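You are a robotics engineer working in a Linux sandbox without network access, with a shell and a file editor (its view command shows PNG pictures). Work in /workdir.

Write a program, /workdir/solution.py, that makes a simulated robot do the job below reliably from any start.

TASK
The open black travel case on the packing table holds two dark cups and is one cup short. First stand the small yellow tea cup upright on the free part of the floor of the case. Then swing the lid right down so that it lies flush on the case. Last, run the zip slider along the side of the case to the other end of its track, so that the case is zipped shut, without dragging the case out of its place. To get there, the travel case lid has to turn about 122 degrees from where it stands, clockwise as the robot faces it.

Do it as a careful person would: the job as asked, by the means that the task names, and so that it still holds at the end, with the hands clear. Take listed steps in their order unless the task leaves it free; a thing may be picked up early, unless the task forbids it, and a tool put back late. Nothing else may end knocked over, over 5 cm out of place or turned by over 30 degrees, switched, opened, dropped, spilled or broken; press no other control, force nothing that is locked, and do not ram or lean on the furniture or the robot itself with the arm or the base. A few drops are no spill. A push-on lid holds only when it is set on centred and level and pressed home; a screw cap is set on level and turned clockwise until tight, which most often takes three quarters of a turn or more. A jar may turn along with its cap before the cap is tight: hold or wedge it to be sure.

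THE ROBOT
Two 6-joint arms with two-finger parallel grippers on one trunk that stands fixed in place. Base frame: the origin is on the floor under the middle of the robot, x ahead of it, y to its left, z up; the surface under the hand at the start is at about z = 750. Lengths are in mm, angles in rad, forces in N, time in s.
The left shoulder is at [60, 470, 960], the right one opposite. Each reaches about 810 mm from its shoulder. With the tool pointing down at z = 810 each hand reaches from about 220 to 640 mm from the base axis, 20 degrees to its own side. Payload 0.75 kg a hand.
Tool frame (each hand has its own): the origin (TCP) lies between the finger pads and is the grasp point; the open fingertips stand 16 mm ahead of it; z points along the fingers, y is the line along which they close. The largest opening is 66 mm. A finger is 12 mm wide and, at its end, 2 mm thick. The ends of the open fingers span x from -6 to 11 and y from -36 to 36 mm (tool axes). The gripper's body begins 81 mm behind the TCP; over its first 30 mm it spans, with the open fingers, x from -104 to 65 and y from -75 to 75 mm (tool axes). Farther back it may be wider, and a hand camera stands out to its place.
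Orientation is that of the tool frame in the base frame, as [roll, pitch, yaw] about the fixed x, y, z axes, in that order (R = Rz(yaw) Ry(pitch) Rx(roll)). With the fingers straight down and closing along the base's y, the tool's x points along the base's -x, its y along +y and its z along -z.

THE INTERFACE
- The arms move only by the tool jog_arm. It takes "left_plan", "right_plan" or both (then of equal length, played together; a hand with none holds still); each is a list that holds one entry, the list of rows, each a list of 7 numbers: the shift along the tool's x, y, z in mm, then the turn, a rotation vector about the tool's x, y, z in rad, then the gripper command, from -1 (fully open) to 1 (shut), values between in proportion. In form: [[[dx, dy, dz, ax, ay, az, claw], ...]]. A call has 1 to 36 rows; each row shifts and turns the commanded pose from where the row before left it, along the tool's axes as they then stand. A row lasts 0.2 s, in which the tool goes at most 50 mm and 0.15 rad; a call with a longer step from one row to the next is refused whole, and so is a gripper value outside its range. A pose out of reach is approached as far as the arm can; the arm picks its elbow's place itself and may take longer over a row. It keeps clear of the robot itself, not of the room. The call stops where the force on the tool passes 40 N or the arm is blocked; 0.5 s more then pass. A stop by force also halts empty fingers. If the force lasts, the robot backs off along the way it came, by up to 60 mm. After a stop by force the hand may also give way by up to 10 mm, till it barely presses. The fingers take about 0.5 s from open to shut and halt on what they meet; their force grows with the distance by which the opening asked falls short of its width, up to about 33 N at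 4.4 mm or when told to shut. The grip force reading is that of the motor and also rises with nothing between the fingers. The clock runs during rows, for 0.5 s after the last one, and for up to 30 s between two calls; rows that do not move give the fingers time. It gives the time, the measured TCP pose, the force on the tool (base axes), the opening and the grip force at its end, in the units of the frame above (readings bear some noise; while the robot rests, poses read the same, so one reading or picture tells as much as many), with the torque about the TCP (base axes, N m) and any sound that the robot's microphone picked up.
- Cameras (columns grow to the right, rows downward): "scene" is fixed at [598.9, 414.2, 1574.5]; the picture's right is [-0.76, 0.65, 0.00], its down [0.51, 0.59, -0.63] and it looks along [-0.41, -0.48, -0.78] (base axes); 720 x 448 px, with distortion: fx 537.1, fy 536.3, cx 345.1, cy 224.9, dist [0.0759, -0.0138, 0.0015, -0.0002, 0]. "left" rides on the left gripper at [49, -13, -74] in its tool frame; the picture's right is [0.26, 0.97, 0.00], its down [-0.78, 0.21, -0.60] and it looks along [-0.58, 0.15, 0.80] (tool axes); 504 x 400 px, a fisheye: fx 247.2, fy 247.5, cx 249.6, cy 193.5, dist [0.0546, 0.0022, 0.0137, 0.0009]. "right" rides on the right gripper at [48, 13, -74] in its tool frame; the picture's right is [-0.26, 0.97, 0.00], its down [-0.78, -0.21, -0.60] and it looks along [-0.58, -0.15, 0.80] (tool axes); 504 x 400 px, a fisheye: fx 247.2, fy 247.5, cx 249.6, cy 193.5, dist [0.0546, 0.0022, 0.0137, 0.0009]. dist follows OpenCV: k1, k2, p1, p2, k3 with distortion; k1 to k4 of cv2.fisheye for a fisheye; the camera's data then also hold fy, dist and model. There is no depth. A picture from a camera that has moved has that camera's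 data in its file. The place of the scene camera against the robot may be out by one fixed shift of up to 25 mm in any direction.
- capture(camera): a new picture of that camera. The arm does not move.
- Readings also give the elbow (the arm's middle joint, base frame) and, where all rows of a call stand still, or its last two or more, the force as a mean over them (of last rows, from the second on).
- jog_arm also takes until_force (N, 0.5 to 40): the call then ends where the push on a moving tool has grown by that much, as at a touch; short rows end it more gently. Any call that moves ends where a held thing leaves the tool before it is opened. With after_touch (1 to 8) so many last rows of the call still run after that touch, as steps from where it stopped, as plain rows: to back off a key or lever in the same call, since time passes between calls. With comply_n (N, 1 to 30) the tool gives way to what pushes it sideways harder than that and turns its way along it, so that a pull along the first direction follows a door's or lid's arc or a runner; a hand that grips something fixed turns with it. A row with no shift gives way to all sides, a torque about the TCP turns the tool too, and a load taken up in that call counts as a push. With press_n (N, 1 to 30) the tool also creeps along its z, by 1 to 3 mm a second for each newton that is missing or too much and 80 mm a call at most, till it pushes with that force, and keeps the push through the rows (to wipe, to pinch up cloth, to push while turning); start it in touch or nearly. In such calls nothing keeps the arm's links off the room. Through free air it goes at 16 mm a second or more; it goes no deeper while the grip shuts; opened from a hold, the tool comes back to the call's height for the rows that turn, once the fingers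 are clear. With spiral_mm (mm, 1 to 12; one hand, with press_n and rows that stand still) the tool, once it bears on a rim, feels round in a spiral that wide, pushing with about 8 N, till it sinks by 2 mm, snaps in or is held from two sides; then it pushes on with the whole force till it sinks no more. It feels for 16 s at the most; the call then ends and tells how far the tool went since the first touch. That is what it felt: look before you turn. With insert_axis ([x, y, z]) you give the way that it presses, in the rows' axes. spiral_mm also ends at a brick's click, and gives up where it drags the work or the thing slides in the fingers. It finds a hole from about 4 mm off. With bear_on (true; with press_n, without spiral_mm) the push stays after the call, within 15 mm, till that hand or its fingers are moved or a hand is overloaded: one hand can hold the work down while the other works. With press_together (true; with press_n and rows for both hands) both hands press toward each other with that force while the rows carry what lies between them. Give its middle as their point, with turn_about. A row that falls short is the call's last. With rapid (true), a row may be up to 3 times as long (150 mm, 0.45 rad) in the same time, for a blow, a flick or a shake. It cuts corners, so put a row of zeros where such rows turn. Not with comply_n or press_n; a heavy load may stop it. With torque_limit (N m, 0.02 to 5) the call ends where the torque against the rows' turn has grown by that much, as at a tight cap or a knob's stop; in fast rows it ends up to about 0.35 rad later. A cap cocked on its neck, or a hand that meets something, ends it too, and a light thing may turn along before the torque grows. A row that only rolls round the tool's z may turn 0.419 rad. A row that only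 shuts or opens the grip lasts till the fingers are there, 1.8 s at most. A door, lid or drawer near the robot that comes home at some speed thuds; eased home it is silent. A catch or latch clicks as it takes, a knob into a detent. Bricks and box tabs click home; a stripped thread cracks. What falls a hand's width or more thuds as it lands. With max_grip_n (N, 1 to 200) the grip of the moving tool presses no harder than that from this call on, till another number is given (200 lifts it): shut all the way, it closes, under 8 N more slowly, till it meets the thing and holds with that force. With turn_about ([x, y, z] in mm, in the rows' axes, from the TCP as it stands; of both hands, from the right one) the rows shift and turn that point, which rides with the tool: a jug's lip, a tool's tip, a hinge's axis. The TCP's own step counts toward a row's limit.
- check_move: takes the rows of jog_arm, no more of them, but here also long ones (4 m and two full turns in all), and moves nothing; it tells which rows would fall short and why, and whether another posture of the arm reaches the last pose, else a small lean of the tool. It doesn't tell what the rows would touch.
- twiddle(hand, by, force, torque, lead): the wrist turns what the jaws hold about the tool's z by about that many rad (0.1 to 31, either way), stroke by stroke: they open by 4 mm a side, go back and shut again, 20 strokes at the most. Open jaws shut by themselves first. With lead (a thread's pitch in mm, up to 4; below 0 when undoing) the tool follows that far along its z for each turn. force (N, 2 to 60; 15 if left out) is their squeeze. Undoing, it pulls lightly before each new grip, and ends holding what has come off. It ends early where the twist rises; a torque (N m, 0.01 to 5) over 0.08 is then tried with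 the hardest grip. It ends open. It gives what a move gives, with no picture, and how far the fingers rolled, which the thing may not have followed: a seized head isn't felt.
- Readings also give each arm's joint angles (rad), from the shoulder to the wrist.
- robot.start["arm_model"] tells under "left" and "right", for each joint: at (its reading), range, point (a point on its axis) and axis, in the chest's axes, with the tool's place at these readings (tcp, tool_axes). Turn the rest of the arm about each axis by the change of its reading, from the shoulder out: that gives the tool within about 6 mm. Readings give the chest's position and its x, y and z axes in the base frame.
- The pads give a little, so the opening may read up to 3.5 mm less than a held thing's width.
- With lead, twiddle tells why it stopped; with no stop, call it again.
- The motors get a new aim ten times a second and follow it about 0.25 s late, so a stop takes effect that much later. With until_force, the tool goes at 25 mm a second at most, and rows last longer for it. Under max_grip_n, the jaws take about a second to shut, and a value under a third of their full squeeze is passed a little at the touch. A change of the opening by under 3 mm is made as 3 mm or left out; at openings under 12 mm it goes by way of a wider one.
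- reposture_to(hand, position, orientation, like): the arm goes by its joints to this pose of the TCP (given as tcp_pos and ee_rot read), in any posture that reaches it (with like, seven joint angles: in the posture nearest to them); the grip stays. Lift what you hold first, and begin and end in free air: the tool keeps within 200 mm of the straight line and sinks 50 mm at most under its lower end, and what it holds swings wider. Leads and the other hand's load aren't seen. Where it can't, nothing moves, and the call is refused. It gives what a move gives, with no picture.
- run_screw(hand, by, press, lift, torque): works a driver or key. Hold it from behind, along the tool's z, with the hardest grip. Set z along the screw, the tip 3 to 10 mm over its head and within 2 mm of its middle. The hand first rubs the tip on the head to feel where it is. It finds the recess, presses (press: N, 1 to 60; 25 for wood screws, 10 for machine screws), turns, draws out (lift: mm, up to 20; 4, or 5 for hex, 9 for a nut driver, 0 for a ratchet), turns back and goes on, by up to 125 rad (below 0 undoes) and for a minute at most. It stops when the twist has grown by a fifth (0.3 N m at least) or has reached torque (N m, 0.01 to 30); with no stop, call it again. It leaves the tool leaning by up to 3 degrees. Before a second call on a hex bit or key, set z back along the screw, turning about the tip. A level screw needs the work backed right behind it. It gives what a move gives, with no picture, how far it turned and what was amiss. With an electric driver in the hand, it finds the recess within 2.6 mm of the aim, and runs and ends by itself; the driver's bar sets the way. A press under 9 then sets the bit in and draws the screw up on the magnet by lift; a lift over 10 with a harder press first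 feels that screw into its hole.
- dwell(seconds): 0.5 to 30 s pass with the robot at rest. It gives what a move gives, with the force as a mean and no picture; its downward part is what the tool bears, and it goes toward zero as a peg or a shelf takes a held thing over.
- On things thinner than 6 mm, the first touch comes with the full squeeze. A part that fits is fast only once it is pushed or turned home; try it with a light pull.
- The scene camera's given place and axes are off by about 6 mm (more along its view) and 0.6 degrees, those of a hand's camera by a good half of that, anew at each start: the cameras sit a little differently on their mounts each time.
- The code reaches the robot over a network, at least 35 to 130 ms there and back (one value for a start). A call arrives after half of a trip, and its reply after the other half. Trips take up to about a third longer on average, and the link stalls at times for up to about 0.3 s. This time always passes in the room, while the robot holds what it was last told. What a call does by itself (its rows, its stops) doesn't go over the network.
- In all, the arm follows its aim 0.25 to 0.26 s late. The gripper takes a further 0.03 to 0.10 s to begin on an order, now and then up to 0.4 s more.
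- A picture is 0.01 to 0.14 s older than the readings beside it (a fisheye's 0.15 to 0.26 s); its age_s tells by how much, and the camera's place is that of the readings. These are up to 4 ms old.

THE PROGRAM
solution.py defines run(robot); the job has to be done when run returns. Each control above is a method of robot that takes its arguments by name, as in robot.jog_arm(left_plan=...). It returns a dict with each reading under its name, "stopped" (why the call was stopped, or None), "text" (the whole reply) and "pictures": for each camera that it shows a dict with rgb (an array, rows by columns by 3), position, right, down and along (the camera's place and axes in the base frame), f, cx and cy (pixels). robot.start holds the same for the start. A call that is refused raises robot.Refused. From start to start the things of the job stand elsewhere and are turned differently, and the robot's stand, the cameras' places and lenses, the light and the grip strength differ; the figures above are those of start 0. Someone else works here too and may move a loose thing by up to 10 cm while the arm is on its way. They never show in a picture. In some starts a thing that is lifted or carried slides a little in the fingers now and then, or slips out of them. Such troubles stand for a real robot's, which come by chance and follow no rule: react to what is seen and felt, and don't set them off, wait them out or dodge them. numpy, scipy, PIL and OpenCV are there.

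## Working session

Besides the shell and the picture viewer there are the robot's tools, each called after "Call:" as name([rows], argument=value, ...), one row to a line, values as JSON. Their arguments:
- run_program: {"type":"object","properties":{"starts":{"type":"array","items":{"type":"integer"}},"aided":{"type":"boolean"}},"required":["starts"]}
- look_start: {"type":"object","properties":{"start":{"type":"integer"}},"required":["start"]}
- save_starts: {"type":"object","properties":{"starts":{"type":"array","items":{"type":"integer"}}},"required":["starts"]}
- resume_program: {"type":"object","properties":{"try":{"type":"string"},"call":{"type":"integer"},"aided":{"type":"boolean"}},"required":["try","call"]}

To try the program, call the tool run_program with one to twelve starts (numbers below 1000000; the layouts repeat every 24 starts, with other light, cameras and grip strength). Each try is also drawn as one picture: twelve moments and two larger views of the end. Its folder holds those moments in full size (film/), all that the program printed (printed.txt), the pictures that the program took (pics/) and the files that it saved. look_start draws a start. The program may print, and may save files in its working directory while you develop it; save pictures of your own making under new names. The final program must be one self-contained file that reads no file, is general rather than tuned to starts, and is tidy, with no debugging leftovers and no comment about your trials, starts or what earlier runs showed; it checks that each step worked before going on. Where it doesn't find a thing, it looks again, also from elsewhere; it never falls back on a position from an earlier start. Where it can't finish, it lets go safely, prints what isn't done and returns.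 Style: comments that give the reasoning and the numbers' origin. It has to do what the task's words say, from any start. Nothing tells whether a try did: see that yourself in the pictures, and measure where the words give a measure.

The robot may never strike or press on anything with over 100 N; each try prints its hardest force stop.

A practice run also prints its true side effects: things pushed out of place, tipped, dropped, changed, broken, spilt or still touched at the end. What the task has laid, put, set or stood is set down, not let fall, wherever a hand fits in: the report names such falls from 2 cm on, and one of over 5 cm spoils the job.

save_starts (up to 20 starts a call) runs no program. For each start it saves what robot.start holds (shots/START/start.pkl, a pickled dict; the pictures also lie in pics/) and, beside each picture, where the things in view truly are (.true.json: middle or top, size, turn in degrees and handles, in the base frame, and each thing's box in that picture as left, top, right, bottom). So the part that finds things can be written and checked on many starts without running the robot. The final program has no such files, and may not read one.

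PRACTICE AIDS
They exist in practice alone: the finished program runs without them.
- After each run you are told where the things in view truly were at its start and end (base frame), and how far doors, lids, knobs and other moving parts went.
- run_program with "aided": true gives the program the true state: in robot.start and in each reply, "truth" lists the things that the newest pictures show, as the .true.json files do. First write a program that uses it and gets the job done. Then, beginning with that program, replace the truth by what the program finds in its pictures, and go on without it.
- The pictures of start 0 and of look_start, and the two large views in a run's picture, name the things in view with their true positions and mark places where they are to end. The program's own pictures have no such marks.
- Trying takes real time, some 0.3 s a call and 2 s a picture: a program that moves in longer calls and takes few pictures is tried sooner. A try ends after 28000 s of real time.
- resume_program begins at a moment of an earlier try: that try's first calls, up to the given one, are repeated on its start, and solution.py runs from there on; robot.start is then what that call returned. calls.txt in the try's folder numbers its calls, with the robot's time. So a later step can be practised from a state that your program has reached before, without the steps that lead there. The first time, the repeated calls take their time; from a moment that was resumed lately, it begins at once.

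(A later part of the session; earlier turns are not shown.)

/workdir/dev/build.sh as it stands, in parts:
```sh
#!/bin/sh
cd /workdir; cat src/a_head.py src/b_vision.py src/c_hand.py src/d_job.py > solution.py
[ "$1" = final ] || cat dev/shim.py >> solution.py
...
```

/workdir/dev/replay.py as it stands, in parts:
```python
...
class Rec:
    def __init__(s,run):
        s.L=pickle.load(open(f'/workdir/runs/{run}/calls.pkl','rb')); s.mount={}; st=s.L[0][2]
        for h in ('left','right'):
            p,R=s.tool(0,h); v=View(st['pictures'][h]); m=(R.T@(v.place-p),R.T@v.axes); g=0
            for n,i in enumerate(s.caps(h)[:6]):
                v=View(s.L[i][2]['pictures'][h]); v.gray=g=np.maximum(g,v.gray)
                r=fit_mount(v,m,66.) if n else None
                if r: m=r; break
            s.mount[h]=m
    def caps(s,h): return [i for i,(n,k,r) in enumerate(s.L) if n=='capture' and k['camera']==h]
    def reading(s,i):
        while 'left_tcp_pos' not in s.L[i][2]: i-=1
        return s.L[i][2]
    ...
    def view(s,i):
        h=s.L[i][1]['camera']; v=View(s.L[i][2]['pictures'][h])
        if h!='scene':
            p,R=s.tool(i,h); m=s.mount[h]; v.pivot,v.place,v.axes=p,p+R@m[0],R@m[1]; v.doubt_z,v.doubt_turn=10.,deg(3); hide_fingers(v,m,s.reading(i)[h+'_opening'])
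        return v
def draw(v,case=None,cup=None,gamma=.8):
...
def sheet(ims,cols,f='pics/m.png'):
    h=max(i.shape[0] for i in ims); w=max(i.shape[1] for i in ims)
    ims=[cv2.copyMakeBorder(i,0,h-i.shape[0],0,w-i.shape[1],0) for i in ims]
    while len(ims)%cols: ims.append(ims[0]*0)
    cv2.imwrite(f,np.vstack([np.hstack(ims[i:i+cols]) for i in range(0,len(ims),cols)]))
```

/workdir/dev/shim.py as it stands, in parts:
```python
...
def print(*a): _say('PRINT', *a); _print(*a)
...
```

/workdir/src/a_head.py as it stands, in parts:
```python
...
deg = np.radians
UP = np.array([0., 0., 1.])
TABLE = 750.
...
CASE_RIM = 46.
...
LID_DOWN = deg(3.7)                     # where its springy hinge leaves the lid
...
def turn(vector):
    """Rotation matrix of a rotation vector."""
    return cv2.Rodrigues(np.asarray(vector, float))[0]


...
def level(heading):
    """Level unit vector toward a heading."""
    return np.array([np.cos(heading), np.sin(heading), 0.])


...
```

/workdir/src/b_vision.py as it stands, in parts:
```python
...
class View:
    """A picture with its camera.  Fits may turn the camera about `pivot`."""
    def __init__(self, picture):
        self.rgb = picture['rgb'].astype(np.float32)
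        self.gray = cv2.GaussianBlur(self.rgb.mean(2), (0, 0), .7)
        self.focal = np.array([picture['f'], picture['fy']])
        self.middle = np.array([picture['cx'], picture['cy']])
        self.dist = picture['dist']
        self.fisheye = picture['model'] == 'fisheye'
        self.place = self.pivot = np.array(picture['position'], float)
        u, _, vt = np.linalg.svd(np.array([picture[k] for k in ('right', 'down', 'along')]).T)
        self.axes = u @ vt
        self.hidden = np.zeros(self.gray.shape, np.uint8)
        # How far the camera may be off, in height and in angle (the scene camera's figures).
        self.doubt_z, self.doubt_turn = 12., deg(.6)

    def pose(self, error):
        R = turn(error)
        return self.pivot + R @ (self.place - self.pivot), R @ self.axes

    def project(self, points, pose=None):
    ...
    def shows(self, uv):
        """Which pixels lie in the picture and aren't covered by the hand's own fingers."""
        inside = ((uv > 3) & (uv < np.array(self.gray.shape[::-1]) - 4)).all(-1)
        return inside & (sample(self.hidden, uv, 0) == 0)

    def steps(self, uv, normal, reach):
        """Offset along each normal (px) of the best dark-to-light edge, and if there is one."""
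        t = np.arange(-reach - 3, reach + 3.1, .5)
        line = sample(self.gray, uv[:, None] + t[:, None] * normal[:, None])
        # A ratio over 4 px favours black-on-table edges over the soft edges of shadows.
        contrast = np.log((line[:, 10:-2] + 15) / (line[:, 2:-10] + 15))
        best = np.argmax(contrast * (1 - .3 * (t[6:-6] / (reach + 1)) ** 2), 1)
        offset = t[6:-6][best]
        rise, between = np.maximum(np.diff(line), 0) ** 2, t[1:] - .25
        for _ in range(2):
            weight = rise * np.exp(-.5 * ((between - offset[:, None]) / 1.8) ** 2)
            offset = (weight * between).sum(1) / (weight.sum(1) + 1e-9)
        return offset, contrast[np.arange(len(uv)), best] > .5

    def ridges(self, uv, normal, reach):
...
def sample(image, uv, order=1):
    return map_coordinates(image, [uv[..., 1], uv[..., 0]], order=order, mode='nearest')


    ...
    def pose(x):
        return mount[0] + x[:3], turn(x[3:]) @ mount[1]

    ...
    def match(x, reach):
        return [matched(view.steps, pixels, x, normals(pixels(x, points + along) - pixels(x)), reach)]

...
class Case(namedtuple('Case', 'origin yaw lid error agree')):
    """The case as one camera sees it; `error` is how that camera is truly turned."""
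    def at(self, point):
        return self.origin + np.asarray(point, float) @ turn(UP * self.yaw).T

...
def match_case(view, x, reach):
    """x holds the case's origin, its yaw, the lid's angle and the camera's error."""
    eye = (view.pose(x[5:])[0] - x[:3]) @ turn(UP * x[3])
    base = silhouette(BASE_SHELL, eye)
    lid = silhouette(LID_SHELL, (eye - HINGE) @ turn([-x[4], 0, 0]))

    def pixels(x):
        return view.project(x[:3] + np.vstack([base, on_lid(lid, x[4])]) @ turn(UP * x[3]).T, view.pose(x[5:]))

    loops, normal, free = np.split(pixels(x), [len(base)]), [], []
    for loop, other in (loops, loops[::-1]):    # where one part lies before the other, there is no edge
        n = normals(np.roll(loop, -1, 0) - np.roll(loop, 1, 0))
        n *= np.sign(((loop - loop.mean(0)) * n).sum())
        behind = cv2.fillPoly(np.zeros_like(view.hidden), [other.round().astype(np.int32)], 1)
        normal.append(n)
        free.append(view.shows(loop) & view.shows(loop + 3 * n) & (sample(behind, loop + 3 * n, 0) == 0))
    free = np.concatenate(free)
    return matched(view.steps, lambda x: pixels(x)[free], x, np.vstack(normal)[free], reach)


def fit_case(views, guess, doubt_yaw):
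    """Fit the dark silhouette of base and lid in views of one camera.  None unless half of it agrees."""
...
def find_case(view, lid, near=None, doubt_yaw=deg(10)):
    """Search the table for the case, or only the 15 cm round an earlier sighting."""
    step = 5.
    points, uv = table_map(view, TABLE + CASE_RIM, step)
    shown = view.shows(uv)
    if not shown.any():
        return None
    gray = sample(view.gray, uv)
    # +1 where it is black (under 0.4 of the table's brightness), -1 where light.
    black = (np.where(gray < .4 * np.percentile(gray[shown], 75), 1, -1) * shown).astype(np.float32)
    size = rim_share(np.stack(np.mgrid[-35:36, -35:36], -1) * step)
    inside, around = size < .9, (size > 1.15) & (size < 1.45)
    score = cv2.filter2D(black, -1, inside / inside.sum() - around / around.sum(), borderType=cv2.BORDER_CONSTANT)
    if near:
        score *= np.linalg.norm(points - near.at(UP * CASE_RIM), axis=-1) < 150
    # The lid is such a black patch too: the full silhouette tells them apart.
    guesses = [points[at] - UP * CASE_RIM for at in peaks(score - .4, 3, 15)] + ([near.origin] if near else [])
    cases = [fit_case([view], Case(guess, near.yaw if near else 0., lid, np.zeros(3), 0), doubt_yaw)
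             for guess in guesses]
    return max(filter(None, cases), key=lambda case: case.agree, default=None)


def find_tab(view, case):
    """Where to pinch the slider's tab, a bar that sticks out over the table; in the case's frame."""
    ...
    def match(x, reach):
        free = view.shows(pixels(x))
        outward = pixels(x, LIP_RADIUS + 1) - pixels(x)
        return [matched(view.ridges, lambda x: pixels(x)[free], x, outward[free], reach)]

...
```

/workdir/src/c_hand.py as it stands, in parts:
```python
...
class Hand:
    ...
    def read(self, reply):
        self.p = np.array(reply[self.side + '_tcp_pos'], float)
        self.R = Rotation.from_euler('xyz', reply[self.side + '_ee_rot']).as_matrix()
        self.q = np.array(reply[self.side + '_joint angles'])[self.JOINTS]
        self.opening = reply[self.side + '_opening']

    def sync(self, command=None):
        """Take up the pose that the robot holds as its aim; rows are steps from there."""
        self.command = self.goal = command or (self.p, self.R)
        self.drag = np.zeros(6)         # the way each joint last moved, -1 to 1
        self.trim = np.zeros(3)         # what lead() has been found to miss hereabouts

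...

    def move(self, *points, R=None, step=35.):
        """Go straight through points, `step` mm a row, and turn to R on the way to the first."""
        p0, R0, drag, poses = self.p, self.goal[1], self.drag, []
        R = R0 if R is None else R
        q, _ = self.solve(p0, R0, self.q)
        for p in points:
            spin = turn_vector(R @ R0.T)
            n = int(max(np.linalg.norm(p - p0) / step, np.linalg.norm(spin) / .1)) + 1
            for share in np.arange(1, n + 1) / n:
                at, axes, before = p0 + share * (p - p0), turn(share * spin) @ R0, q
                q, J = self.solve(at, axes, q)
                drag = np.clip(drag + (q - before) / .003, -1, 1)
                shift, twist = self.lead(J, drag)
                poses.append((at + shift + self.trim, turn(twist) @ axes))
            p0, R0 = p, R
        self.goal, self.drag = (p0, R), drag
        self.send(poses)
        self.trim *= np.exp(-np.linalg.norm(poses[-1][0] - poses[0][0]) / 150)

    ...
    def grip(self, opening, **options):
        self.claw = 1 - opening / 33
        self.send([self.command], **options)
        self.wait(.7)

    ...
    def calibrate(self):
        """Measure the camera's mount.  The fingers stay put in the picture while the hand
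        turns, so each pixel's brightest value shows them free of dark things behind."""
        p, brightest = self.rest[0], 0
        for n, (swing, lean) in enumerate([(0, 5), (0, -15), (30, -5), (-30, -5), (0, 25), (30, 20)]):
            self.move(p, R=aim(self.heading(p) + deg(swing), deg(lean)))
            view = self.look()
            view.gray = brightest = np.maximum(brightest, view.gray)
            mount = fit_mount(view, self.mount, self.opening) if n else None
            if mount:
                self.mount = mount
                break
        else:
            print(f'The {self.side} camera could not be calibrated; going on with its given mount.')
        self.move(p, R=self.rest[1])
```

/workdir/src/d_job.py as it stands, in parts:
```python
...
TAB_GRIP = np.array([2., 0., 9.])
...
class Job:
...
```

```bash
cd /workdir; python3 - <<'E'
s=open('src/c_hand.py').read()
s=s.replace("def move(self, *points, R=None, step=35.):","def move(self, *points, R=None, step=35., push=0.):")
s=s.replace("poses.append((at + shift + self.trim, turn(twist) @ axes))","poses.append((at + shift + self.trim + push, turn(twist) @ axes))")
open('src/c_hand.py','w').write(s)
E
cat > dev/exp.sh <<'E'
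#!/bin/sh
# exp.sh RUN CALL bodyfile : build a resume experiment; the body defines go(robot, job, state)
cd /workdir
cat src/a_head.py src/b_vision.py src/c_hand.py src/d_job.py dev/shim.py > solution.py
python3 - "$1" "$2" >> solution.py <<'P'
import sys,pickle,base64,zlib
sys.argv
exec(open('/workdir/dev/replay.py').read())
run,call=sys.argv[1],int(sys.argv[2])
r=Rec(run); M=pickle.load(open(f'/workdir/runs/{run}/moves.pkl','rb'))
n={h:sum(1 for i,(k,a,o) in enumerate(r.L[:call+1]) if k=='jog_arm' and h+'_plan' in a) for h in('left','right')}
st=dict(r.L[0][2]); st['pictures']={h:{**p,'rgb':p['rgb'][:8,:8]} for h,p in st['pictures'].items()}
last={h:[m for m in M if m[1]==h][n[h]-1] for h in n}
claw={h:[a[h+'_plan'][0][-1][-1] for k,a,o in r.L[:call+1] if k=='jog_arm' and h+'_plan' in a][-1] for h in n}
print('_STATE=_pk.loads(__import__("base64").b64decode(%r))'%base64.b64encode(pickle.dumps((st,r.mount,last,claw))))
print('''
def _run(robot):
    st,mount,last,claw=_STATE; now=robot.start; robot.start=st; job=Job(robot); r=robot.dwell(seconds=.5)
    for h in (job.left,job.right):
        h.read(r); h.mount=mount[h.side]; h.sync(); h.command=last[h.side][2]; h.drag=last[h.side][6]; h.claw=claw[h.side]
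    def state():
        t=robot.capture(camera='scene')['truth']
    go(robot,job,state)
''')
P
cat $3 >> solution.py
E
chmod +x dev/exp.sh
cat > /tmp/e1.py <<'E'
def go(robot,job,state):
    hand=job.left; state()
    start=hand.p; along=level(np.pi/2)
    hand.move(start+along*2,push=-8*UP); state()
    for s in range(14,104,12):
        hand.move(start+along*s,push=-8*UP); state()
    hand.move(hand.p-along*2,push=-8*UP); state()
    hand.grip(40); state()
E
dev/exp.sh 021_start0 123 /tmp/e1.py; tail -c 300 solution.py
```

```text
ef go(robot,job,state):
    hand=job.left; state()
    start=hand.p; along=level(np.pi/2)
    hand.move(start+along*2,push=-8*UP); state()
    for s in range(14,104,12):
        hand.move(start+along*s,push=-8*UP); state()
    hand.move(hand.p-along*2,push=-8*UP); state()
    hand.grip(40); state()
```

Call:
resume_program(try="021_start0", call=123, aided=true)

```text
start 0: the program ran to its end; ended at 136 s after 25 calls; force stops 0; side effects: none; picture: runs/022_start0/film.png
truly, at the start (base frame, mm): tea cup middle [307.0, -224.0, 767.0], turned 27.0 degrees; travel case top [400.0, 50.0, 755.0], turned 1.0 degrees; travel case lid middle [399.0, 245.0, 868.0], turned to 125.0 degrees (shut 0.0, open 125.0); zip slider middle [301.0, 5.0, 798.0], slid to 95.0 (shut 0.0, open 95.0); tea cup middle [368.0, 90.0, 771.0], turned 1.0 degrees; travel case middle [400.0, 50.0, 773.0], turned 0.0 degrees; tea cup middle [432.0, 85.0, 771.0], turned 1.0 degrees; pressed tea button middle [530.0, -175.0, 761.0], turned -90.0 degrees; tea dish middle [530.0, -190.0, 759.0], turned -90.0 degrees; pressed tea button middle [530.0, -205.0, 761.0], turned -90.0 degrees
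truly, at the end (base frame, mm): tea cup middle [404.0, 8.0, 772.0], turned -104.0 degrees; travel case top [406.0, 43.0, 755.0], turned 3.0 degrees; travel case lid middle [405.0, 45.0, 835.0], turned to 3.7 degrees (shut 0.0, open 125.0); zip slider middle [305.0, 86.0, 798.0], slid to 4.1 (shut 0.0, open 95.0); tea cup middle [373.0, 83.0, 771.0], turned 2.0 degrees; travel case middle [406.0, 43.0, 773.0], turned 2.0 degrees; tea cup middle [437.0, 80.0, 771.0], turned 2.0 degrees; dial middle [530.0, 300.0, 798.0], turned to 0.0 degrees (shut 0.0, open 355.0); tea timer middle [530.0, 300.0, 767.0], turned -90.0 degrees; pressed tea button middle [530.0, -175.0, 761.0], turned -90.0 degrees; tasting bowl middle [540.0, -340.0, 773.0], turned -90.0 degrees; tea dish middle [530.0, -190.0, 759.0], turned -90.0 degrees; pressed tea button middle [530.0, -205.0, 761.0], turned -90.0 degrees; small gift box lid middle [560.0, -520.0, 837.0], turned -88.0 degrees; clay teapot lid middle [681.0, 113.0, 807.0], turned -90.0 degrees; clay teapot middle [691.0, 110.0, 777.0], turned 164.0 degrees
truly, parts that move: travel case lid turns from 0 (shut) to 125 (open) degrees: 125 at the start, 2.6 to 125 on the way, 3.7 at the end; zip slider slides from 0 (shut) to 95 (open) mm: 95 at the start, 1 to 95 on the way, 4.1 at the end; dial turns from 0 (shut) to 355 (open) degrees: 0 at the start, 0 to 0 on the way, 0 at the end
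```

```bash
cd /workdir; cat > dev/z.sh <<'E'
#!/bin/sh
grep -v capture /workdir/runs/$1/log.txt | sed "s/('cup', [^)]*) //; s/\.0,/,/g; s/\.0\]/]/g; s/  */ /g; s/ l t [0-9.]*//; s/miss \[[^]]*\]//; s/ op .*//; s/[(),']//g" | awk '/TRUTH/{printf " => %s", substr($0,8); next} {printf "\n%s", $0}' | cut -c1-${2:-150}; echo
E
chmod +x dev/z.sh; dev/z.sh 022_start0
```

```text
 => lid 3.9 der 94.1 case [402 46 773] 1 0
3 move<go [295.2 -10.7 804.6]  lead [ 2.7 -1.7 15. ] F [1.6 -10.2 1.9] => lid 3.9 der 94.2 case [402 45 773] 2 0
5 move<go [294.7 -0.9 804.4]  lead [ 3.2 0.5 14.8] F [4.1 -17 -0.4] => lid 3.9 der 84.3 case [403 45 773] 1 0
7 move<go [294.6 11.1 804.5]  lead [ 3.2 0.7 13.8] F [4.6 -16.7 -0.3] => lid 3.8 der 72.4 case [403 45 773] 1 0
9 move<go [294.4 23.8 804.3]  lead [ 3.4 0.1 13.1] F [3.5 -15.3 0.2] => lid 3.8 der 59.6 case [403 45 773] 1 0
11 move<go [294.6 35.3 804.1]  lead [ 3.1 0.8 12.4] F [3 -15.9 -0.8] => lid 4.1 der 47.7 case [403 45 773] 1 0
13 move<go [294.1 46.8 804.2]  lead [ 3.6 1.4 11.5] F [3.1 -15.3 0.8] => lid 4.6 der 36.4 case [403 45 773] 1 0
15 move<go [293.9 58.8 803.8]  lead [ 3.7 1.6 11.1] F [4.2 -14.3 0.5] => lid 5.3 der 24.4 case [403 45 773] 1 0
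17 move<go [293.6 70.5 803.9]  lead [ 3.9 2. 10.2] F [3.2 -14.5 -0.1] => lid 5.5 der 12.7 case [403 45 773] 1 0
19 move<go [293.6 82.1 803.7]  lead [3.9 2.6 9.6] F [1.9 -13.6 1.4] => lid 3.5 der 1.0 case [403 45 773] 1 0
21 move<go [295.9 76.4 803.9]  lead [ 0.8 -2.1 1.1] F [-5.6 13.4 7.6] => lid 3.7 der 3.6 case [406 43 773] 2 0
23 grip<go [295. 76.8 799.9] miss lead [ 1.7 -2.5 5.1] F [-3.7 8.9 4] => lid 3.7 der 4.1 case [406 43 773] 2 0
```

```bash
cd /workdir; grep -E "capture.*left|find_case|fit2" runs/021_start3/log.txt | tail -22 | cut -c1-110; cat > /tmp/t1.py <<'E'
exec(open('/workdir/dev/replay.py').read())
r=Rec('021_start3')
c=r.caps('left'); ims=[]
near=Case(np.array([400.,50,750]),0.,LID_DOWN,np.zeros(3),0)
for a,b in ((c[4],c[5]),):
    v=r.view(a); w=r.view(b)
    case=find_case(v,LID_DOWN,near,deg(1.5))
    ims+=[draw(v,case),draw(w,case)]
    ims+=[draw(r.view(c[-6])),draw(r.view(c[-5]))]
print(c)
sheet(ims,2)
E
python3 /tmp/t1.py
```

```text
  capture 61 left
     find_case [403.6  48.  748. ] yaw,lid [ -0.3 124.7] err [-2.5  4.1  0.6] n 115
  capture 71 left
     find_case [390.8  56.3 743.8] yaw,lid [-0.5 -2.1] err [-0.2  7.4  1.2] n 62
  capture 78 left
     find_case [393.   29.8 743.4] yaw,lid [ 0.  -1.8] err [-5.9  7.6 -0.4] n 80
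  capture 81 left
     fit2 None
  capture 91 left
     find_case [394.3  58.8 743.9] yaw,lid [-0.6 -3.3] err [1.3 7.1 1.5] n 57
  capture 94 left
     fit2 None
  capture 104 left
     find_case [398.8  30.7 747. ] yaw,lid [ 0.  -1.5] err [-6.   6.  -0.4] n 79
  capture 107 left
     fit2 [399.5  37.7 743.1] yaw,lid [0.4 0.4] err [-5.   6.2  1.1] n 122
  capture 110 left
  capture 116 left
  capture 135 left
     find_case [395.7  68.6 745.5] yaw,lid [-0.6 -6.8] err [3.2 8.1 1.4] n 65
  capture 145 left
     find_case [409.   36.3 751. ] yaw,lid [ 0.1 -2.7] err [-5.   4.5 -0.8] n 89
[4, 7, 61, 71, 78, 81, 91, 94, 104, 107, 110, 116, 135, 145]
```

View /workdir/pics/m.png

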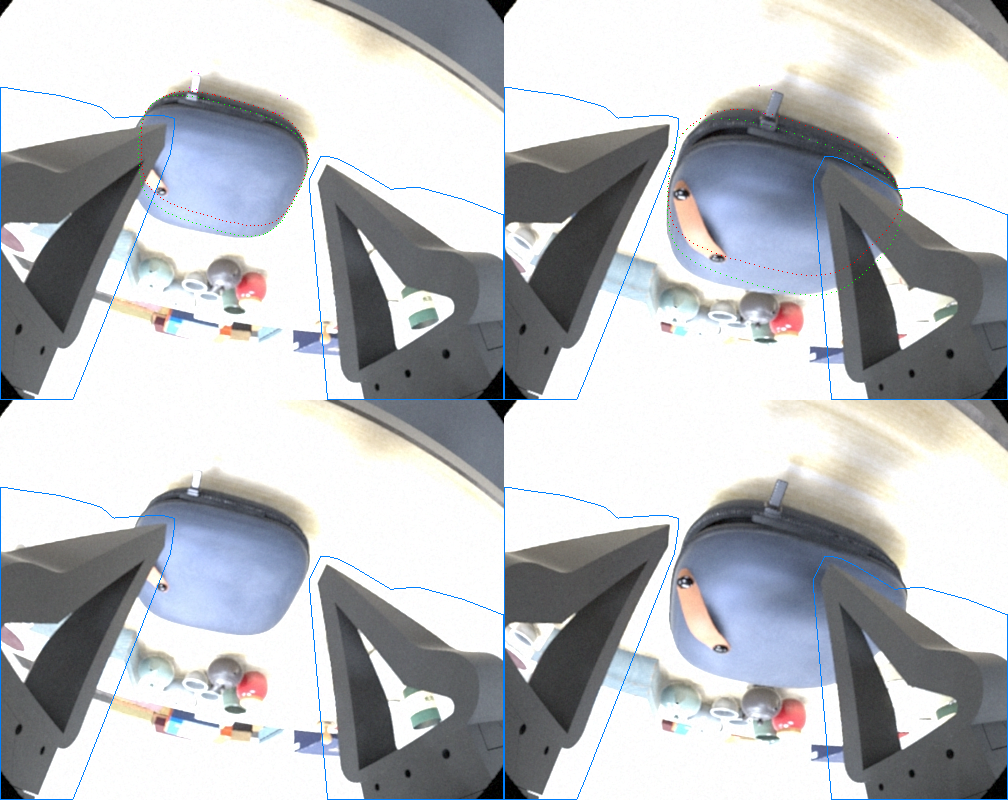

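```bash
cd /workdir; python3 - <<'E'
import cv2,glob,numpy as np
for cam in ('scene','left','right'):
    o=[]
    for s in range(24):
        f=glob.glob(f'shots/{s}/pics/*{cam}.png')
        if not f: continue
        im=cv2.imread(f[0]); o.append((s,int(100*(im.min(2)>245).mean())))
    print(cam,' '.join(f'{s}:{v}' for s,v in o))
for r in sorted(glob.glob('runs/021*')):
    print(r,[ (cam,[int(100*(cv2.imread(f).min(2)>245).mean()) for f in sorted(glob.glob(r+f'/pics/*{cam}.png'))][:9]) for cam in('left','right')])
E
```

```text
scene 0:0 1:0 2:1 3:0 4:0 5:0 6:0 7:0 8:0 9:0 10:0 11:1 12:0 13:0 14:0 15:0 16:0 17:0 18:0 19:0 20:0 21:0 22:0 23:0
left 0:0 1:0 2:0 3:41 4:0 5:0 6:0 7:1 8:0 9:0 10:3 11:0 12:0 13:1 14:6 15:0 16:0 17:1 18:1 19:0 20:0 21:0 22:1 23:3
right 0:0 1:0 2:1 3:0 4:2 5:0 6:0 7:0 8:1 9:1 10:0 11:1 12:0 13:0 14:0 15:0 16:0 17:0 18:3 19:0 20:2 21:3 22:3 23:0
runs/021_start0 [('left', [0, 0, 0, 0, 0, 0, 0, 0, 0]), ('right', [0, 0, 0, 0, 0, 0, 0, 0, 0])]
runs/021_start2 [('left', [0, 0, 0, 0, 0, 0, 0, 1, 0]), ('right', [1, 3, 0, 0, 1, 1, 0, 0, 1])]
runs/021_start3 [('left', [41, 50, 34, 44, 50, 50, 42, 48, 44]), ('right', [0, 0, 2, 0, 1, 0, 0, 0, 0])]
runs/021_start4 [('left', [0, 1, 2, 0, 0, 0, 0, 0, 0]), ('right', [2, 0, 0, 1, 0, 0, 0, 0, 1])]
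runs/021_start6 [('left', [0, 1, 2, 0, 0, 0, 0, 0, 0]), ('right', [0, 0, 0, 0, 1, 0, 0, 0, 0])]
runs/021_start8 [('left', [0, 3, 3, 0, 0, 1, 1, 1, 3]), ('right', [1, 0, 2, 0, 0, 0, 0, 0, 0])]
```

```bash
cd /workdir; python3 - <<'E'
s=open('src/b_vision.py').read()
s=s.replace("""        self.gray = cv2.GaussianBlur(self.rgb.mean(2), (0, 0), .7)
""","""        red, green, blue = cv2.split(cv2.GaussianBlur(self.rgb, (0, 0), .7))
        self.gray = (red + green + blue) / 3
        # Dark for what is black or bluish, so that the lid stands out in glaring pictures too.
        self.shade = np.clip(2 * red - blue, red / 2, red)
""")
s=s.replace("line = sample(self.gray, uv[:, None] + t[:, None] * normal[:, None])\n        # A ratio","line = sample(self.shade, uv[:, None] + t[:, None] * normal[:, None])\n        # A ratio")
s=s.replace("contrast[np.arange(len(uv)), best] > .5\n","contrast[np.arange(len(uv)), best] > .4\n")
s=s.replace("""    gray = sample(view.gray, uv)
    # +1 where it is black (under 0.4 of the table's brightness), -1 where light.
    black = (np.where(gray < .4 * np.percentile(gray[shown], 75), 1, -1) * shown).astype(np.float32)""","""    shade = sample(view.shade, uv)
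    # +1 where it is dark (under half the table's brightness), -1 where light.
    black = (np.where(shade < .5 * np.percentile(shade[shown], 75), 1, -1) * shown).astype(np.float32)""")
open('src/b_vision.py','w').write(s)
s=open('src/c_hand.py').read()
s=s.replace("view.gray = brightest = np.maximum(brightest, view.gray)","view.shade = brightest = np.maximum(brightest, view.shade)")
open('src/c_hand.py','w').write(s)
s=open('dev/replay.py').read()
s=s.replace("v.gray=g=np.maximum(g,v.gray)","v.shade=g=np.maximum(g,v.shade)")
s+='''
def truth(r):
    t=r['truth']; t=t.get('things',t) if isinstance(t,dict) else t; o={}
    for x in t:
        if x['name']=='tea cup' and x['size'][0]==60 and x['centre'][0]<700: o['cup']=np.array(x['centre'])-[0,0,17]
        if x['name']=='travel case' and 'centre' in x: o['case']=np.array(x['centre'])-[0,0,23]; o['yaw']=x['yaw']
        if x['name']=='travel case lid': o['lid']=x['now']
        if x['name']=='zip slider': o['tab']=50-x['now']
    return o
def regain(pic,g):
    p=dict(pic); p['rgb']=np.clip(255*((pic['rgb']/255.)**2.2*g)**(1/2.2),0,255).astype(np.uint8); return p
'''
open('dev/replay.py','w').write(s)
E
cat > /tmp/t2.py <<'E'
exec(open('/workdir/dev/replay.py').read())
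import time
for run in sorted(glob.glob('runs/021*'))+['runs/020_start1']:
    r=Rec(run[5:]); print(run,[r.mount[h][0] for h in('left','right')],[l.split('change')[0][14:] for l in open(run+'/log.txt') if 'fit_mount [' in l])
L=pickle.load(open('runs/022_start0/calls.pkl','rb'))
case=None
for n,k,o in L:
    if n=='capture':
        v=View(o['pictures']['scene']); t0=time.time(); case=find_case(v,LID_DOWN,case)
        ray=turn(-case.error)@(case.at(UP*CASE_RIM)-v.place); a=v.place+ray*(TABLE+CASE_RIM-v.place[2])/ray[2]
        print(a[:2]-truth(o)['case'][:2],case.origin,np.degrees([case.yaw,case.lid]),truth(o)['yaw'],case.agree,round(time.time()-t0,2))
E
python3 /tmp/t2.py
```

```text
runs/021_start0 [array([ 45.5, -11.7, -68.7]), array([ 47.5,  10.4, -73.8])] [' [ 45.5 -11.7 -68.6] ', ' [ 47.4  10.3 -73.6] ']
runs/021_start2 [array([ 44.9, -13.2, -69.3]), array([ 49.1,  14. , -78.4])] [' [ 44.9 -13.2 -69.1] ', ' [ 49.1  14.  -78.3] ']
runs/021_start3 [array([ 46.9, -10.5, -70.6]), array([ 46.2,  12.3, -68.4])] [' [ 47.  -10.6 -70.7] ', ' [ 46.3  12.3 -68.6] ']
runs/021_start4 [array([ 51.7, -14. , -80.9]), array([ 52.3,  14.5, -80.1])] [' [ 51.6 -14.  -80.9] ', ' [ 52.3  14.6 -80.1] ']
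runs/021_start6 [array([ 47.8, -10.9, -73.8]), array([ 50.4,  10.8, -72. ])] [' [ 47.8 -10.9 -73.9] ', ' [ 50.5  10.9 -72.1] ']
runs/021_start8 [array([ 50.6, -13.2, -76. ]), array([ 49.4,  12.5, -77.2])] [' [ 50.5 -13.2 -75.9] ', ' [ 49.3  12.5 -77.1] ']
runs/020_start1 [array([ 43.7, -14. , -68.1]), array([ 48.5,  14. , -69.5])] [' [ 43.8 -13.9 -68.1] ', ' [ 48.5  13.9 -69.7] ']
[  4.3 -17.6] [431.1  84.9 757.3] [-1.1 -3.5] 1.0 193 0.08
[  5.  -17.5] [431.6  83.7 757.2] [-0.5 -3.5] 2.0 193 0.05
[  4.1 -18. ] [430.2  80.9 758.9] [-1.  -3.5] 1.0 193 0.05
[  4.2 -17.8] [429.8  81.5 758.7] [-0.9 -3.4] 1.0 193 0.05
[  4.2 -17.9] [430.3  81.1 758.7] [-1.  -3.5] 1.0 187 0.05
[  4.2 -17.9] [428.4  83.2 758.8] [-1.  -3.4] 1.0 184 0.05
[  4.  -18.3] [431.2  86.5 758.2] [-1.2 -3.4] 1.0 181 0.1
[  3.6 -19.1] [429.   87.4 761. ] [-1.6 -3.5] 1.0 178 0.05
[  3.4 -19.4] [429.3  85.8 763. ] [-1.7 -3.5] 1.0 175 0.07
[  4.2 -17.7] [430.4  79.4 758.6] [-1.2 -3.5] 1.0 178 0.07
[  4.2 -17.8] [434.3  77.6 759.7] [-0.4 -3.6] 2.0 178 0.05
[  4.3 -17.8] [435.1  78.6 758.9] [-0.3 -3.6] 2.0 174 0.07
```

```bash
cd /workdir; cat > /tmp/t2.py <<'E'
exec(open('/workdir/dev/replay.py').read())
L=pickle.load(open('runs/022_start0/calls.pkl','rb'))
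o=[o for n,k,o in L if n=='capture'][0]
v=View(o['pictures']['scene']); case=find_case(v,LID_DOWN); print(case,np.degrees(case.error))
t=truth(o); c2=fit_case([v],Case(t['case']+[4,-17,0],0.,LID_DOWN,np.zeros(3),0),deg(10)); print(c2,np.degrees(c2.error))
c3=Case(t['case']+[4,-15,0],deg(1),LID_DOWN,np.zeros(3),0)
ims=[]
for c in (case,c2,c3):
    uv=v.project(c.at(UP*46),v.pose(c.error)).round().astype(int)
    ims.append(cv2.resize(draw(v,c)[uv[1]-95:uv[1]+85,uv[0]-100:uv[0]+100],None,fx=2.3,fy=2.3,interpolation=cv2.INTER_CUBIC))
sheet(ims,3)
E
python3 /tmp/t2.py
```

```text
Case(origin=array([431.1,  84.9, 757.3]), yaw=np.float64(-0.01972999116434047), lid=np.float64(-0.0608266132132213), error=array([ 0.1, -0. ,  0. ]), agree=np.int64(193)) [ 3.1 -1.3  0. ]
Case(origin=array([431. ,  84.6, 757.4]), yaw=np.float64(-0.019777451642803024), lid=np.float64(-0.06083277669687776), error=array([ 0.1, -0. ,  0. ]), agree=np.int64(193)) [ 3.1 -1.3  0. ]
```

View /workdir/pics/m.png

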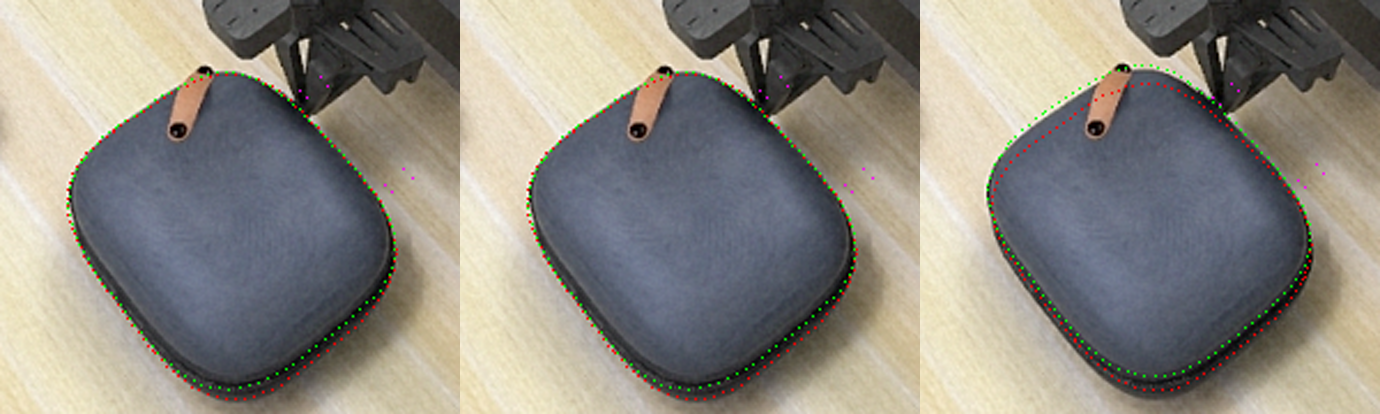

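```bash
cd /workdir; python3 - <<'E'
s=open('src/b_vision.py').read()
old=s[s.index("        behind = cv2.fillPoly("):s.index("    free = np.concatenate(free)")]
new='''        other = other.astype(np.float32)
        clear = [max(cv2.pointPolygonTest(other, tuple(at), False) for at in pair) < 0
                 for pair in zip(loop, loop + 3 * n)]
        normal.append(n)
        free.append(view.shows(loop) & view.shows(loop + 3 * n) & clear)
'''
s=s.replace(old,new)
open('src/b_vision.py','w').write(s)
E
cat > /tmp/t3.py <<'E'
exec(open('/workdir/dev/replay.py').read())
import re
for run in sorted(glob.glob('runs/021*'))+['runs/020_start1']:
    r=Rec(run[5:]); txt=open(run+'/log.txt').read().split('\n')
    pairs=[]; last=None
    for a,b in zip(txt,txt[1:]+['']):
        m=re.match(r'\s*capture (\d+) left',a)
        if m: prev,last=last,int(m[1])
        if 'fit2' in a: pairs.append((prev,last))
    for a,b in pairs[:2]:
        t=truth(r.L[a][2]); out=[]
        for g in (1,3):
            for i in (a,b): r.L[i][2].setdefault('orig',r.L[i][2]['pictures']['left']); r.L[i][2]['pictures']['left']=regain(r.L[i][2]['orig'],g)
            v,w=r.view(a),r.view(b)
            near=Case(t['case']+[10,-10,0],deg(t['yaw']),LID_DOWN,np.zeros(3),0)
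            c=find_case(v,LID_DOWN,near,deg(1.5)); c2=c and fit_case([v,w],c,deg(1.5))
            f=lambda c: c and f"{c.origin-t['case']} {np.degrees([c.yaw-deg(t['yaw']),c.lid])} {np.degrees(c.error)} {c.agree}"
            print(run[5:],g,f(c),'|',f(c2),c2 and find_tab(w,c2),round(t['tab'],1))
E
python3 /tmp/t3.py | sed 's/  */ /g'
```

```text
021_start0 1 [-7.5 -1.8 -2.4] [-0.5 4. ] [-0.1 4.2 2.3] 101 | [ -3.1 -10.9 -2. ] [-1.2 5.2] [-2. 3.1 1.1] 172 [-103.5 -44.7 47. ] -45.0
021_start0 3 [-7.8 0. -3.8] [-0.6 3.7] [0.3 4.4 2.4] 101 | [ -2.5 -10.7 -3. ] [-1.1 5.2] [-2. 3. 1.1] 172 [-104. -44.6 47. ] -45.0
021_start0 1 [-8.1 -2. -3. ] [-0.5 5.7] [0. 4.4 2.3] 97 | [ -6.3 -12.8 -4.6] [-1.9 7. ] [-2. 4. 0.6] 173 [-103.5 31.9 47. ] 31.5
021_start0 3 [-10.9 2.5 -7. ] [-0.6 5.3] [1. 5.3 2.6] 97 | [ -6.9 -13.6 -6.6] [-3.1 6.9] [-1.5 4.3 -0.3] 173 [-103. 31.3 47. ] 31.5
021_start2 1 [-9.4 17.7 -5.8] [0.8 3.9] [ 1.7 -2.9 -3.2] 103 | [-4.8 23.4 -0.9] [3.7 3.7] [ 1.9 -4.2 -0.9] 160 [-104. -46. 47.] -45.0
021_start2 3 [-8.6 19.1 -6.7] [0.8 3.7] [ 2. -3. -3.1] 103 | [-2.5 22.1 -0.8] [2.8 3.9] [ 2.1 -4.8 -1.8] 161 [-104.5 -46.1 47. ] -45.0
021_start2 1 [-9. 17.1 -5.5] [0.9 5. ] [ 1.8 -3.1 -3.5] 102 | [ 5.3 24.2 4.6] [3.1 6.2] [ 2.9 -7.2 -1.9] 145 [-107.5 15.2 47. ] 18.0
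021_start2 3 [-10.5 20.6 -8. ] [0.7 4.4] [ 2.6 -2.5 -3.3] 101 | [ 5.8 24.1 3.5] [2.6 5.6] [ 3.1 -7.2 -2.2] 143 [-107.5 14.6 47. ] 18.0
021_start3 1 [ -4.9 2.2 -10.3] [-0.3 3.7] [-1.4 6.6 1.3] 101 | [ 0.3 -8.3 -8.1] [-0.1 4.9] [-3.9 5.2 0.5] 191 [-104. -43. 47.] -45.0
021_start3 3 [11. 6.5 -4.5] [-0.3 3.3] [-0.1 2.4 1.2] 61 | [ 4.9 -11.1 -7.1] [-1.8 -4.5] [-3.6 4. -1.3] 110 [-104. -43.3 47. ] -45.0
021_start3 1 [-3.6 3. -6.5] [-0.3 3.5] [-1.1 5.9 1.2] 89 | [ 0.1 -8.9 -8.4] [-0.4 4.9] [-3.9 5.2 0.2] 148 [-102. -43.5 47. ] -45.0
021_start3 3 None | None None -45.0
021_start4 1 [-11.7 3.8 -3.7] [-0.1 3.6] [2. 3.1 0.7] 99 | [-5.3 -5.1 -1.9] [0.2 4.8] [-0.2 1.4 0.1] 174 [-103.5 -44.4 47. ] -45.0
021_start4 3 [-11.7 5.8 -5.8] [-0.2 3.4] [2.5 3.2 0.7] 101 | [-4.5 -5. -3.1] [0.3 4.7] [-0.2 1.3 0.2] 166 [-104. -44.1 47. ] -45.0
021_start6 1 [-11.9 1.3 -4.2] [-0.2 4. ] [2.1 2.1 1. ] 102 | [-7.1 -3.5 -2.3] [0.4 4.8] [0.7 0.8 1. ] 167 [-103.5 -44.7 47. ] -45.0
021_start6 3 [-12.2 3.7 -6.2] [-0.3 3.7] [2.6 2.3 1.2] 102 | [-5.9 -3.7 -3.5] [0.3 4.9] [0.7 0.6 0.8] 167 [-104. -44.6 47. ] -45.0
021_start8 1 [-14.2 4. -2.2] [0.4 4.2] [ 3. -1.8 -1.5] 103 | [-12.3 6. -0.7] [2.3 4. ] [ 2.7 -2.2 -0.1] 161 [-103. -45.6 47. ] -45.0
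021_start8 3 [-14.1 3.6 -4.4] [0.4 4.1] [ 3. -1.6 -1.6] 100 | [-10.7 5.1 -1.2] [1.8 3.9] [ 2.8 -2.6 -0.7] 156 [-103.5 -45.5 47. ] -45.0
021_start8 1 [-12.9 3.1 -1. ] [0.5 4.2] [ 3.1 -2.2 -2. ] 104 | [-10.9 -1. 1.5] [-2.6 4.2] [ 4.3 -3.2 -5.6] 173 [-105. 39.6 47. ] 42.1
021_start8 3 [-16. 5.8 -4.9] [0.5 3.7] [ 3.8 -1.2 -2. ] 104 | [-9.4 -0.3 -0.3] [-2.4 4. ] [ 4.4 -3.4 -5.4] 163 [-105. 39.4 47. ] 42.1
020_start1 1 [-4. 5.7 -3.1] [-0.3 4.3] [-0.5 0.2 1.2] 102 | [-1.7 6.6 -2.2] [1.6 4.6] [-1.3 -0.3 2.8] 167 [-104. -44.7 47. ] -45.0
020_start1 3 [-5.6 9.6 -7. ] [-0.4 3.8] [0.4 0.9 1.5] 101 | [ 0.2 5.8 -3.2] [1.1 4.6] [-1.1 -0.7 2.2] 162 [-104.5 -44.5 47. ] -45.0
```

```bash
cd /workdir; cat > /tmp/t4.py <<'E'
exec(open('/workdir/dev/replay.py').read())
import re
ims=[]
for run in sys.argv[1:]:
    r=Rec(run[5:])
    for i in r.caps('left'):
        o=r.reading(i)
        if 30<o['left_opening']<40 and o['left_tcp_pos'][2]<830:
            v=r.view(i); m=r.mount['left']; im=(255*(v.rgb[:,:,::-1]/255)**.8).astype(np.uint8).copy()
            uv=v.project(np.array([TAB_GRIP]),m)[0]; x0,y0=(uv-[70,55]).round().astype(int)
            im=cv2.resize(im[y0:y0+110,x0:x0+140],None,fx=2,fy=2,interpolation=cv2.INTER_CUBIC)
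            a=np.array([np.cos(deg(20)),0,-np.sin(deg(20))])
            box=v.project(np.array([TAB_GRIP+a*s+[0,y,0] for s,y in((8,-4),(8,4),(-10,4),(-10,-4))]),m)
            cv2.polylines(im,[((box-[x0,y0])*2+.5).round().astype(np.int32)],True,(0,0,255),1)
            cv2.putText(im,run[5:]+' %d'%i,(2,12),0,.4,(0,0,255)); ims.append(im)
sheet(ims,5)
E
python3 /tmp/t4.py runs/020_start1 runs/021*
```

```text
(no output)
```

View /workdir/pics/m.png

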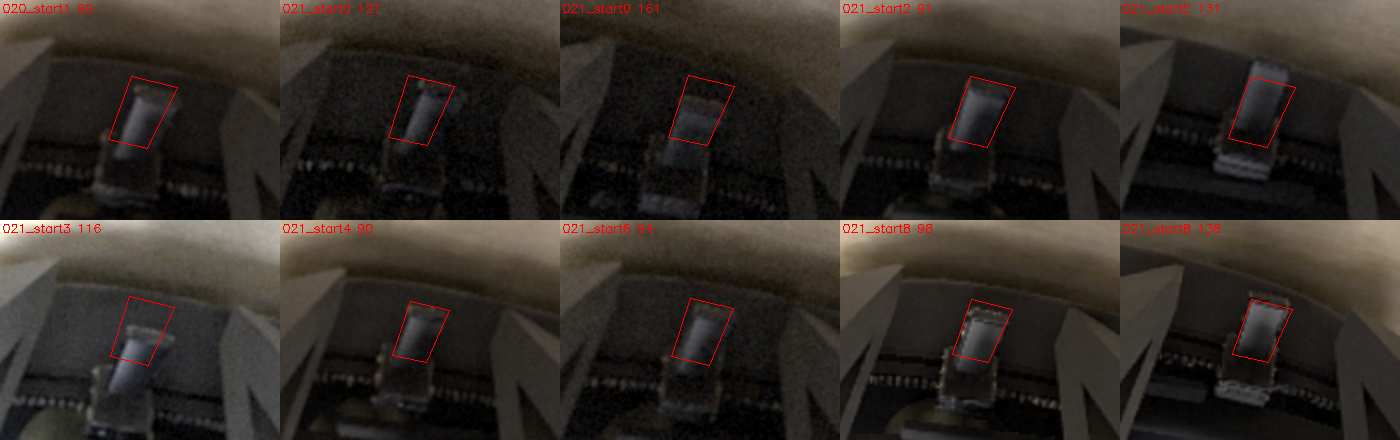

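```bash
cd /workdir; cat > /tmp/t3.py <<'E'
exec(open('/workdir/dev/replay.py').read())
import re
for run in sorted(glob.glob('runs/021*'))+['runs/020_start1']:
    r=Rec(run[5:]); out={'far':[],'near':[]}
    for i in r.caps('left'):
        t=truth(r.L[i][2]); o=r.reading(i); z=o['left_tcp_pos'][2]
        if t.get('lid',99)>10 or z<880 or 'case' not in t or 'tab' not in t: continue
        v=r.view(i); near=Case(t['case']+[5,-5,0],deg(t['yaw']),LID_DOWN,np.zeros(3),0)
        c=find_case(v,LID_DOWN,near,deg(1.5)); tab=c and find_tab(v,c)
        out['far' if z>950 else 'near'].append(None if tab is None else f"{t['tab']:.0f}:{tab[1]-t['tab']:+.1f}/{tab[0]:.0f}")
    print(run[5:],out)
E
python3 /tmp/t3.py | sed "s/  */ /g; s/[',]//g"
```

```text
021_start0 {far: [-45:-0.7/-104 -45:-1.1/-103 -45:-1.9/-102 32:-0.2/-103 32:-0.3/-104 50:-0.9/-103] near: [-45:+1.3/-104 32:-1.1/-104]}
021_start2 {far: [-45:-0.8/-102 -45:-1.7/-103 18:-2.0/-102 18:-0.8/-104 50:-0.6/-104] near: [-45:+2.2/-104 18:-2.1/-103]}
021_start3 {far: [-45:-1.2/-98 -45:-2.5/-98 -45:-2.1/-100 -45:-2.7/-98 50:-0.8/-104 50:-1.2/-104] near: [-45:+1.3/-104 -45:+0.9/-102 -45:+0.7/-103]}
021_start4 {far: [-45:-0.9/-103 -45:-2.3/-102 50:-0.7/-103] near: [-45:+3.3/-104]}
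021_start6 {far: [-45:-1.0/-103 -45:-2.2/-102 50:-0.6/-103] near: [-45:+3.2/-104]}
021_start8 {far: [-45:-0.5/-102 -45:-1.2/-103 42:-0.8/-103 42:-1.1/-104 50:-0.7/-104] near: [-45:+2.7/-104 42:-2.4/-103]}
020_start1 {far: [-45:-0.7/-103 -45:-1.2/-103 50:-0.5/-104] near: [-45:+0.7/-102]}
```

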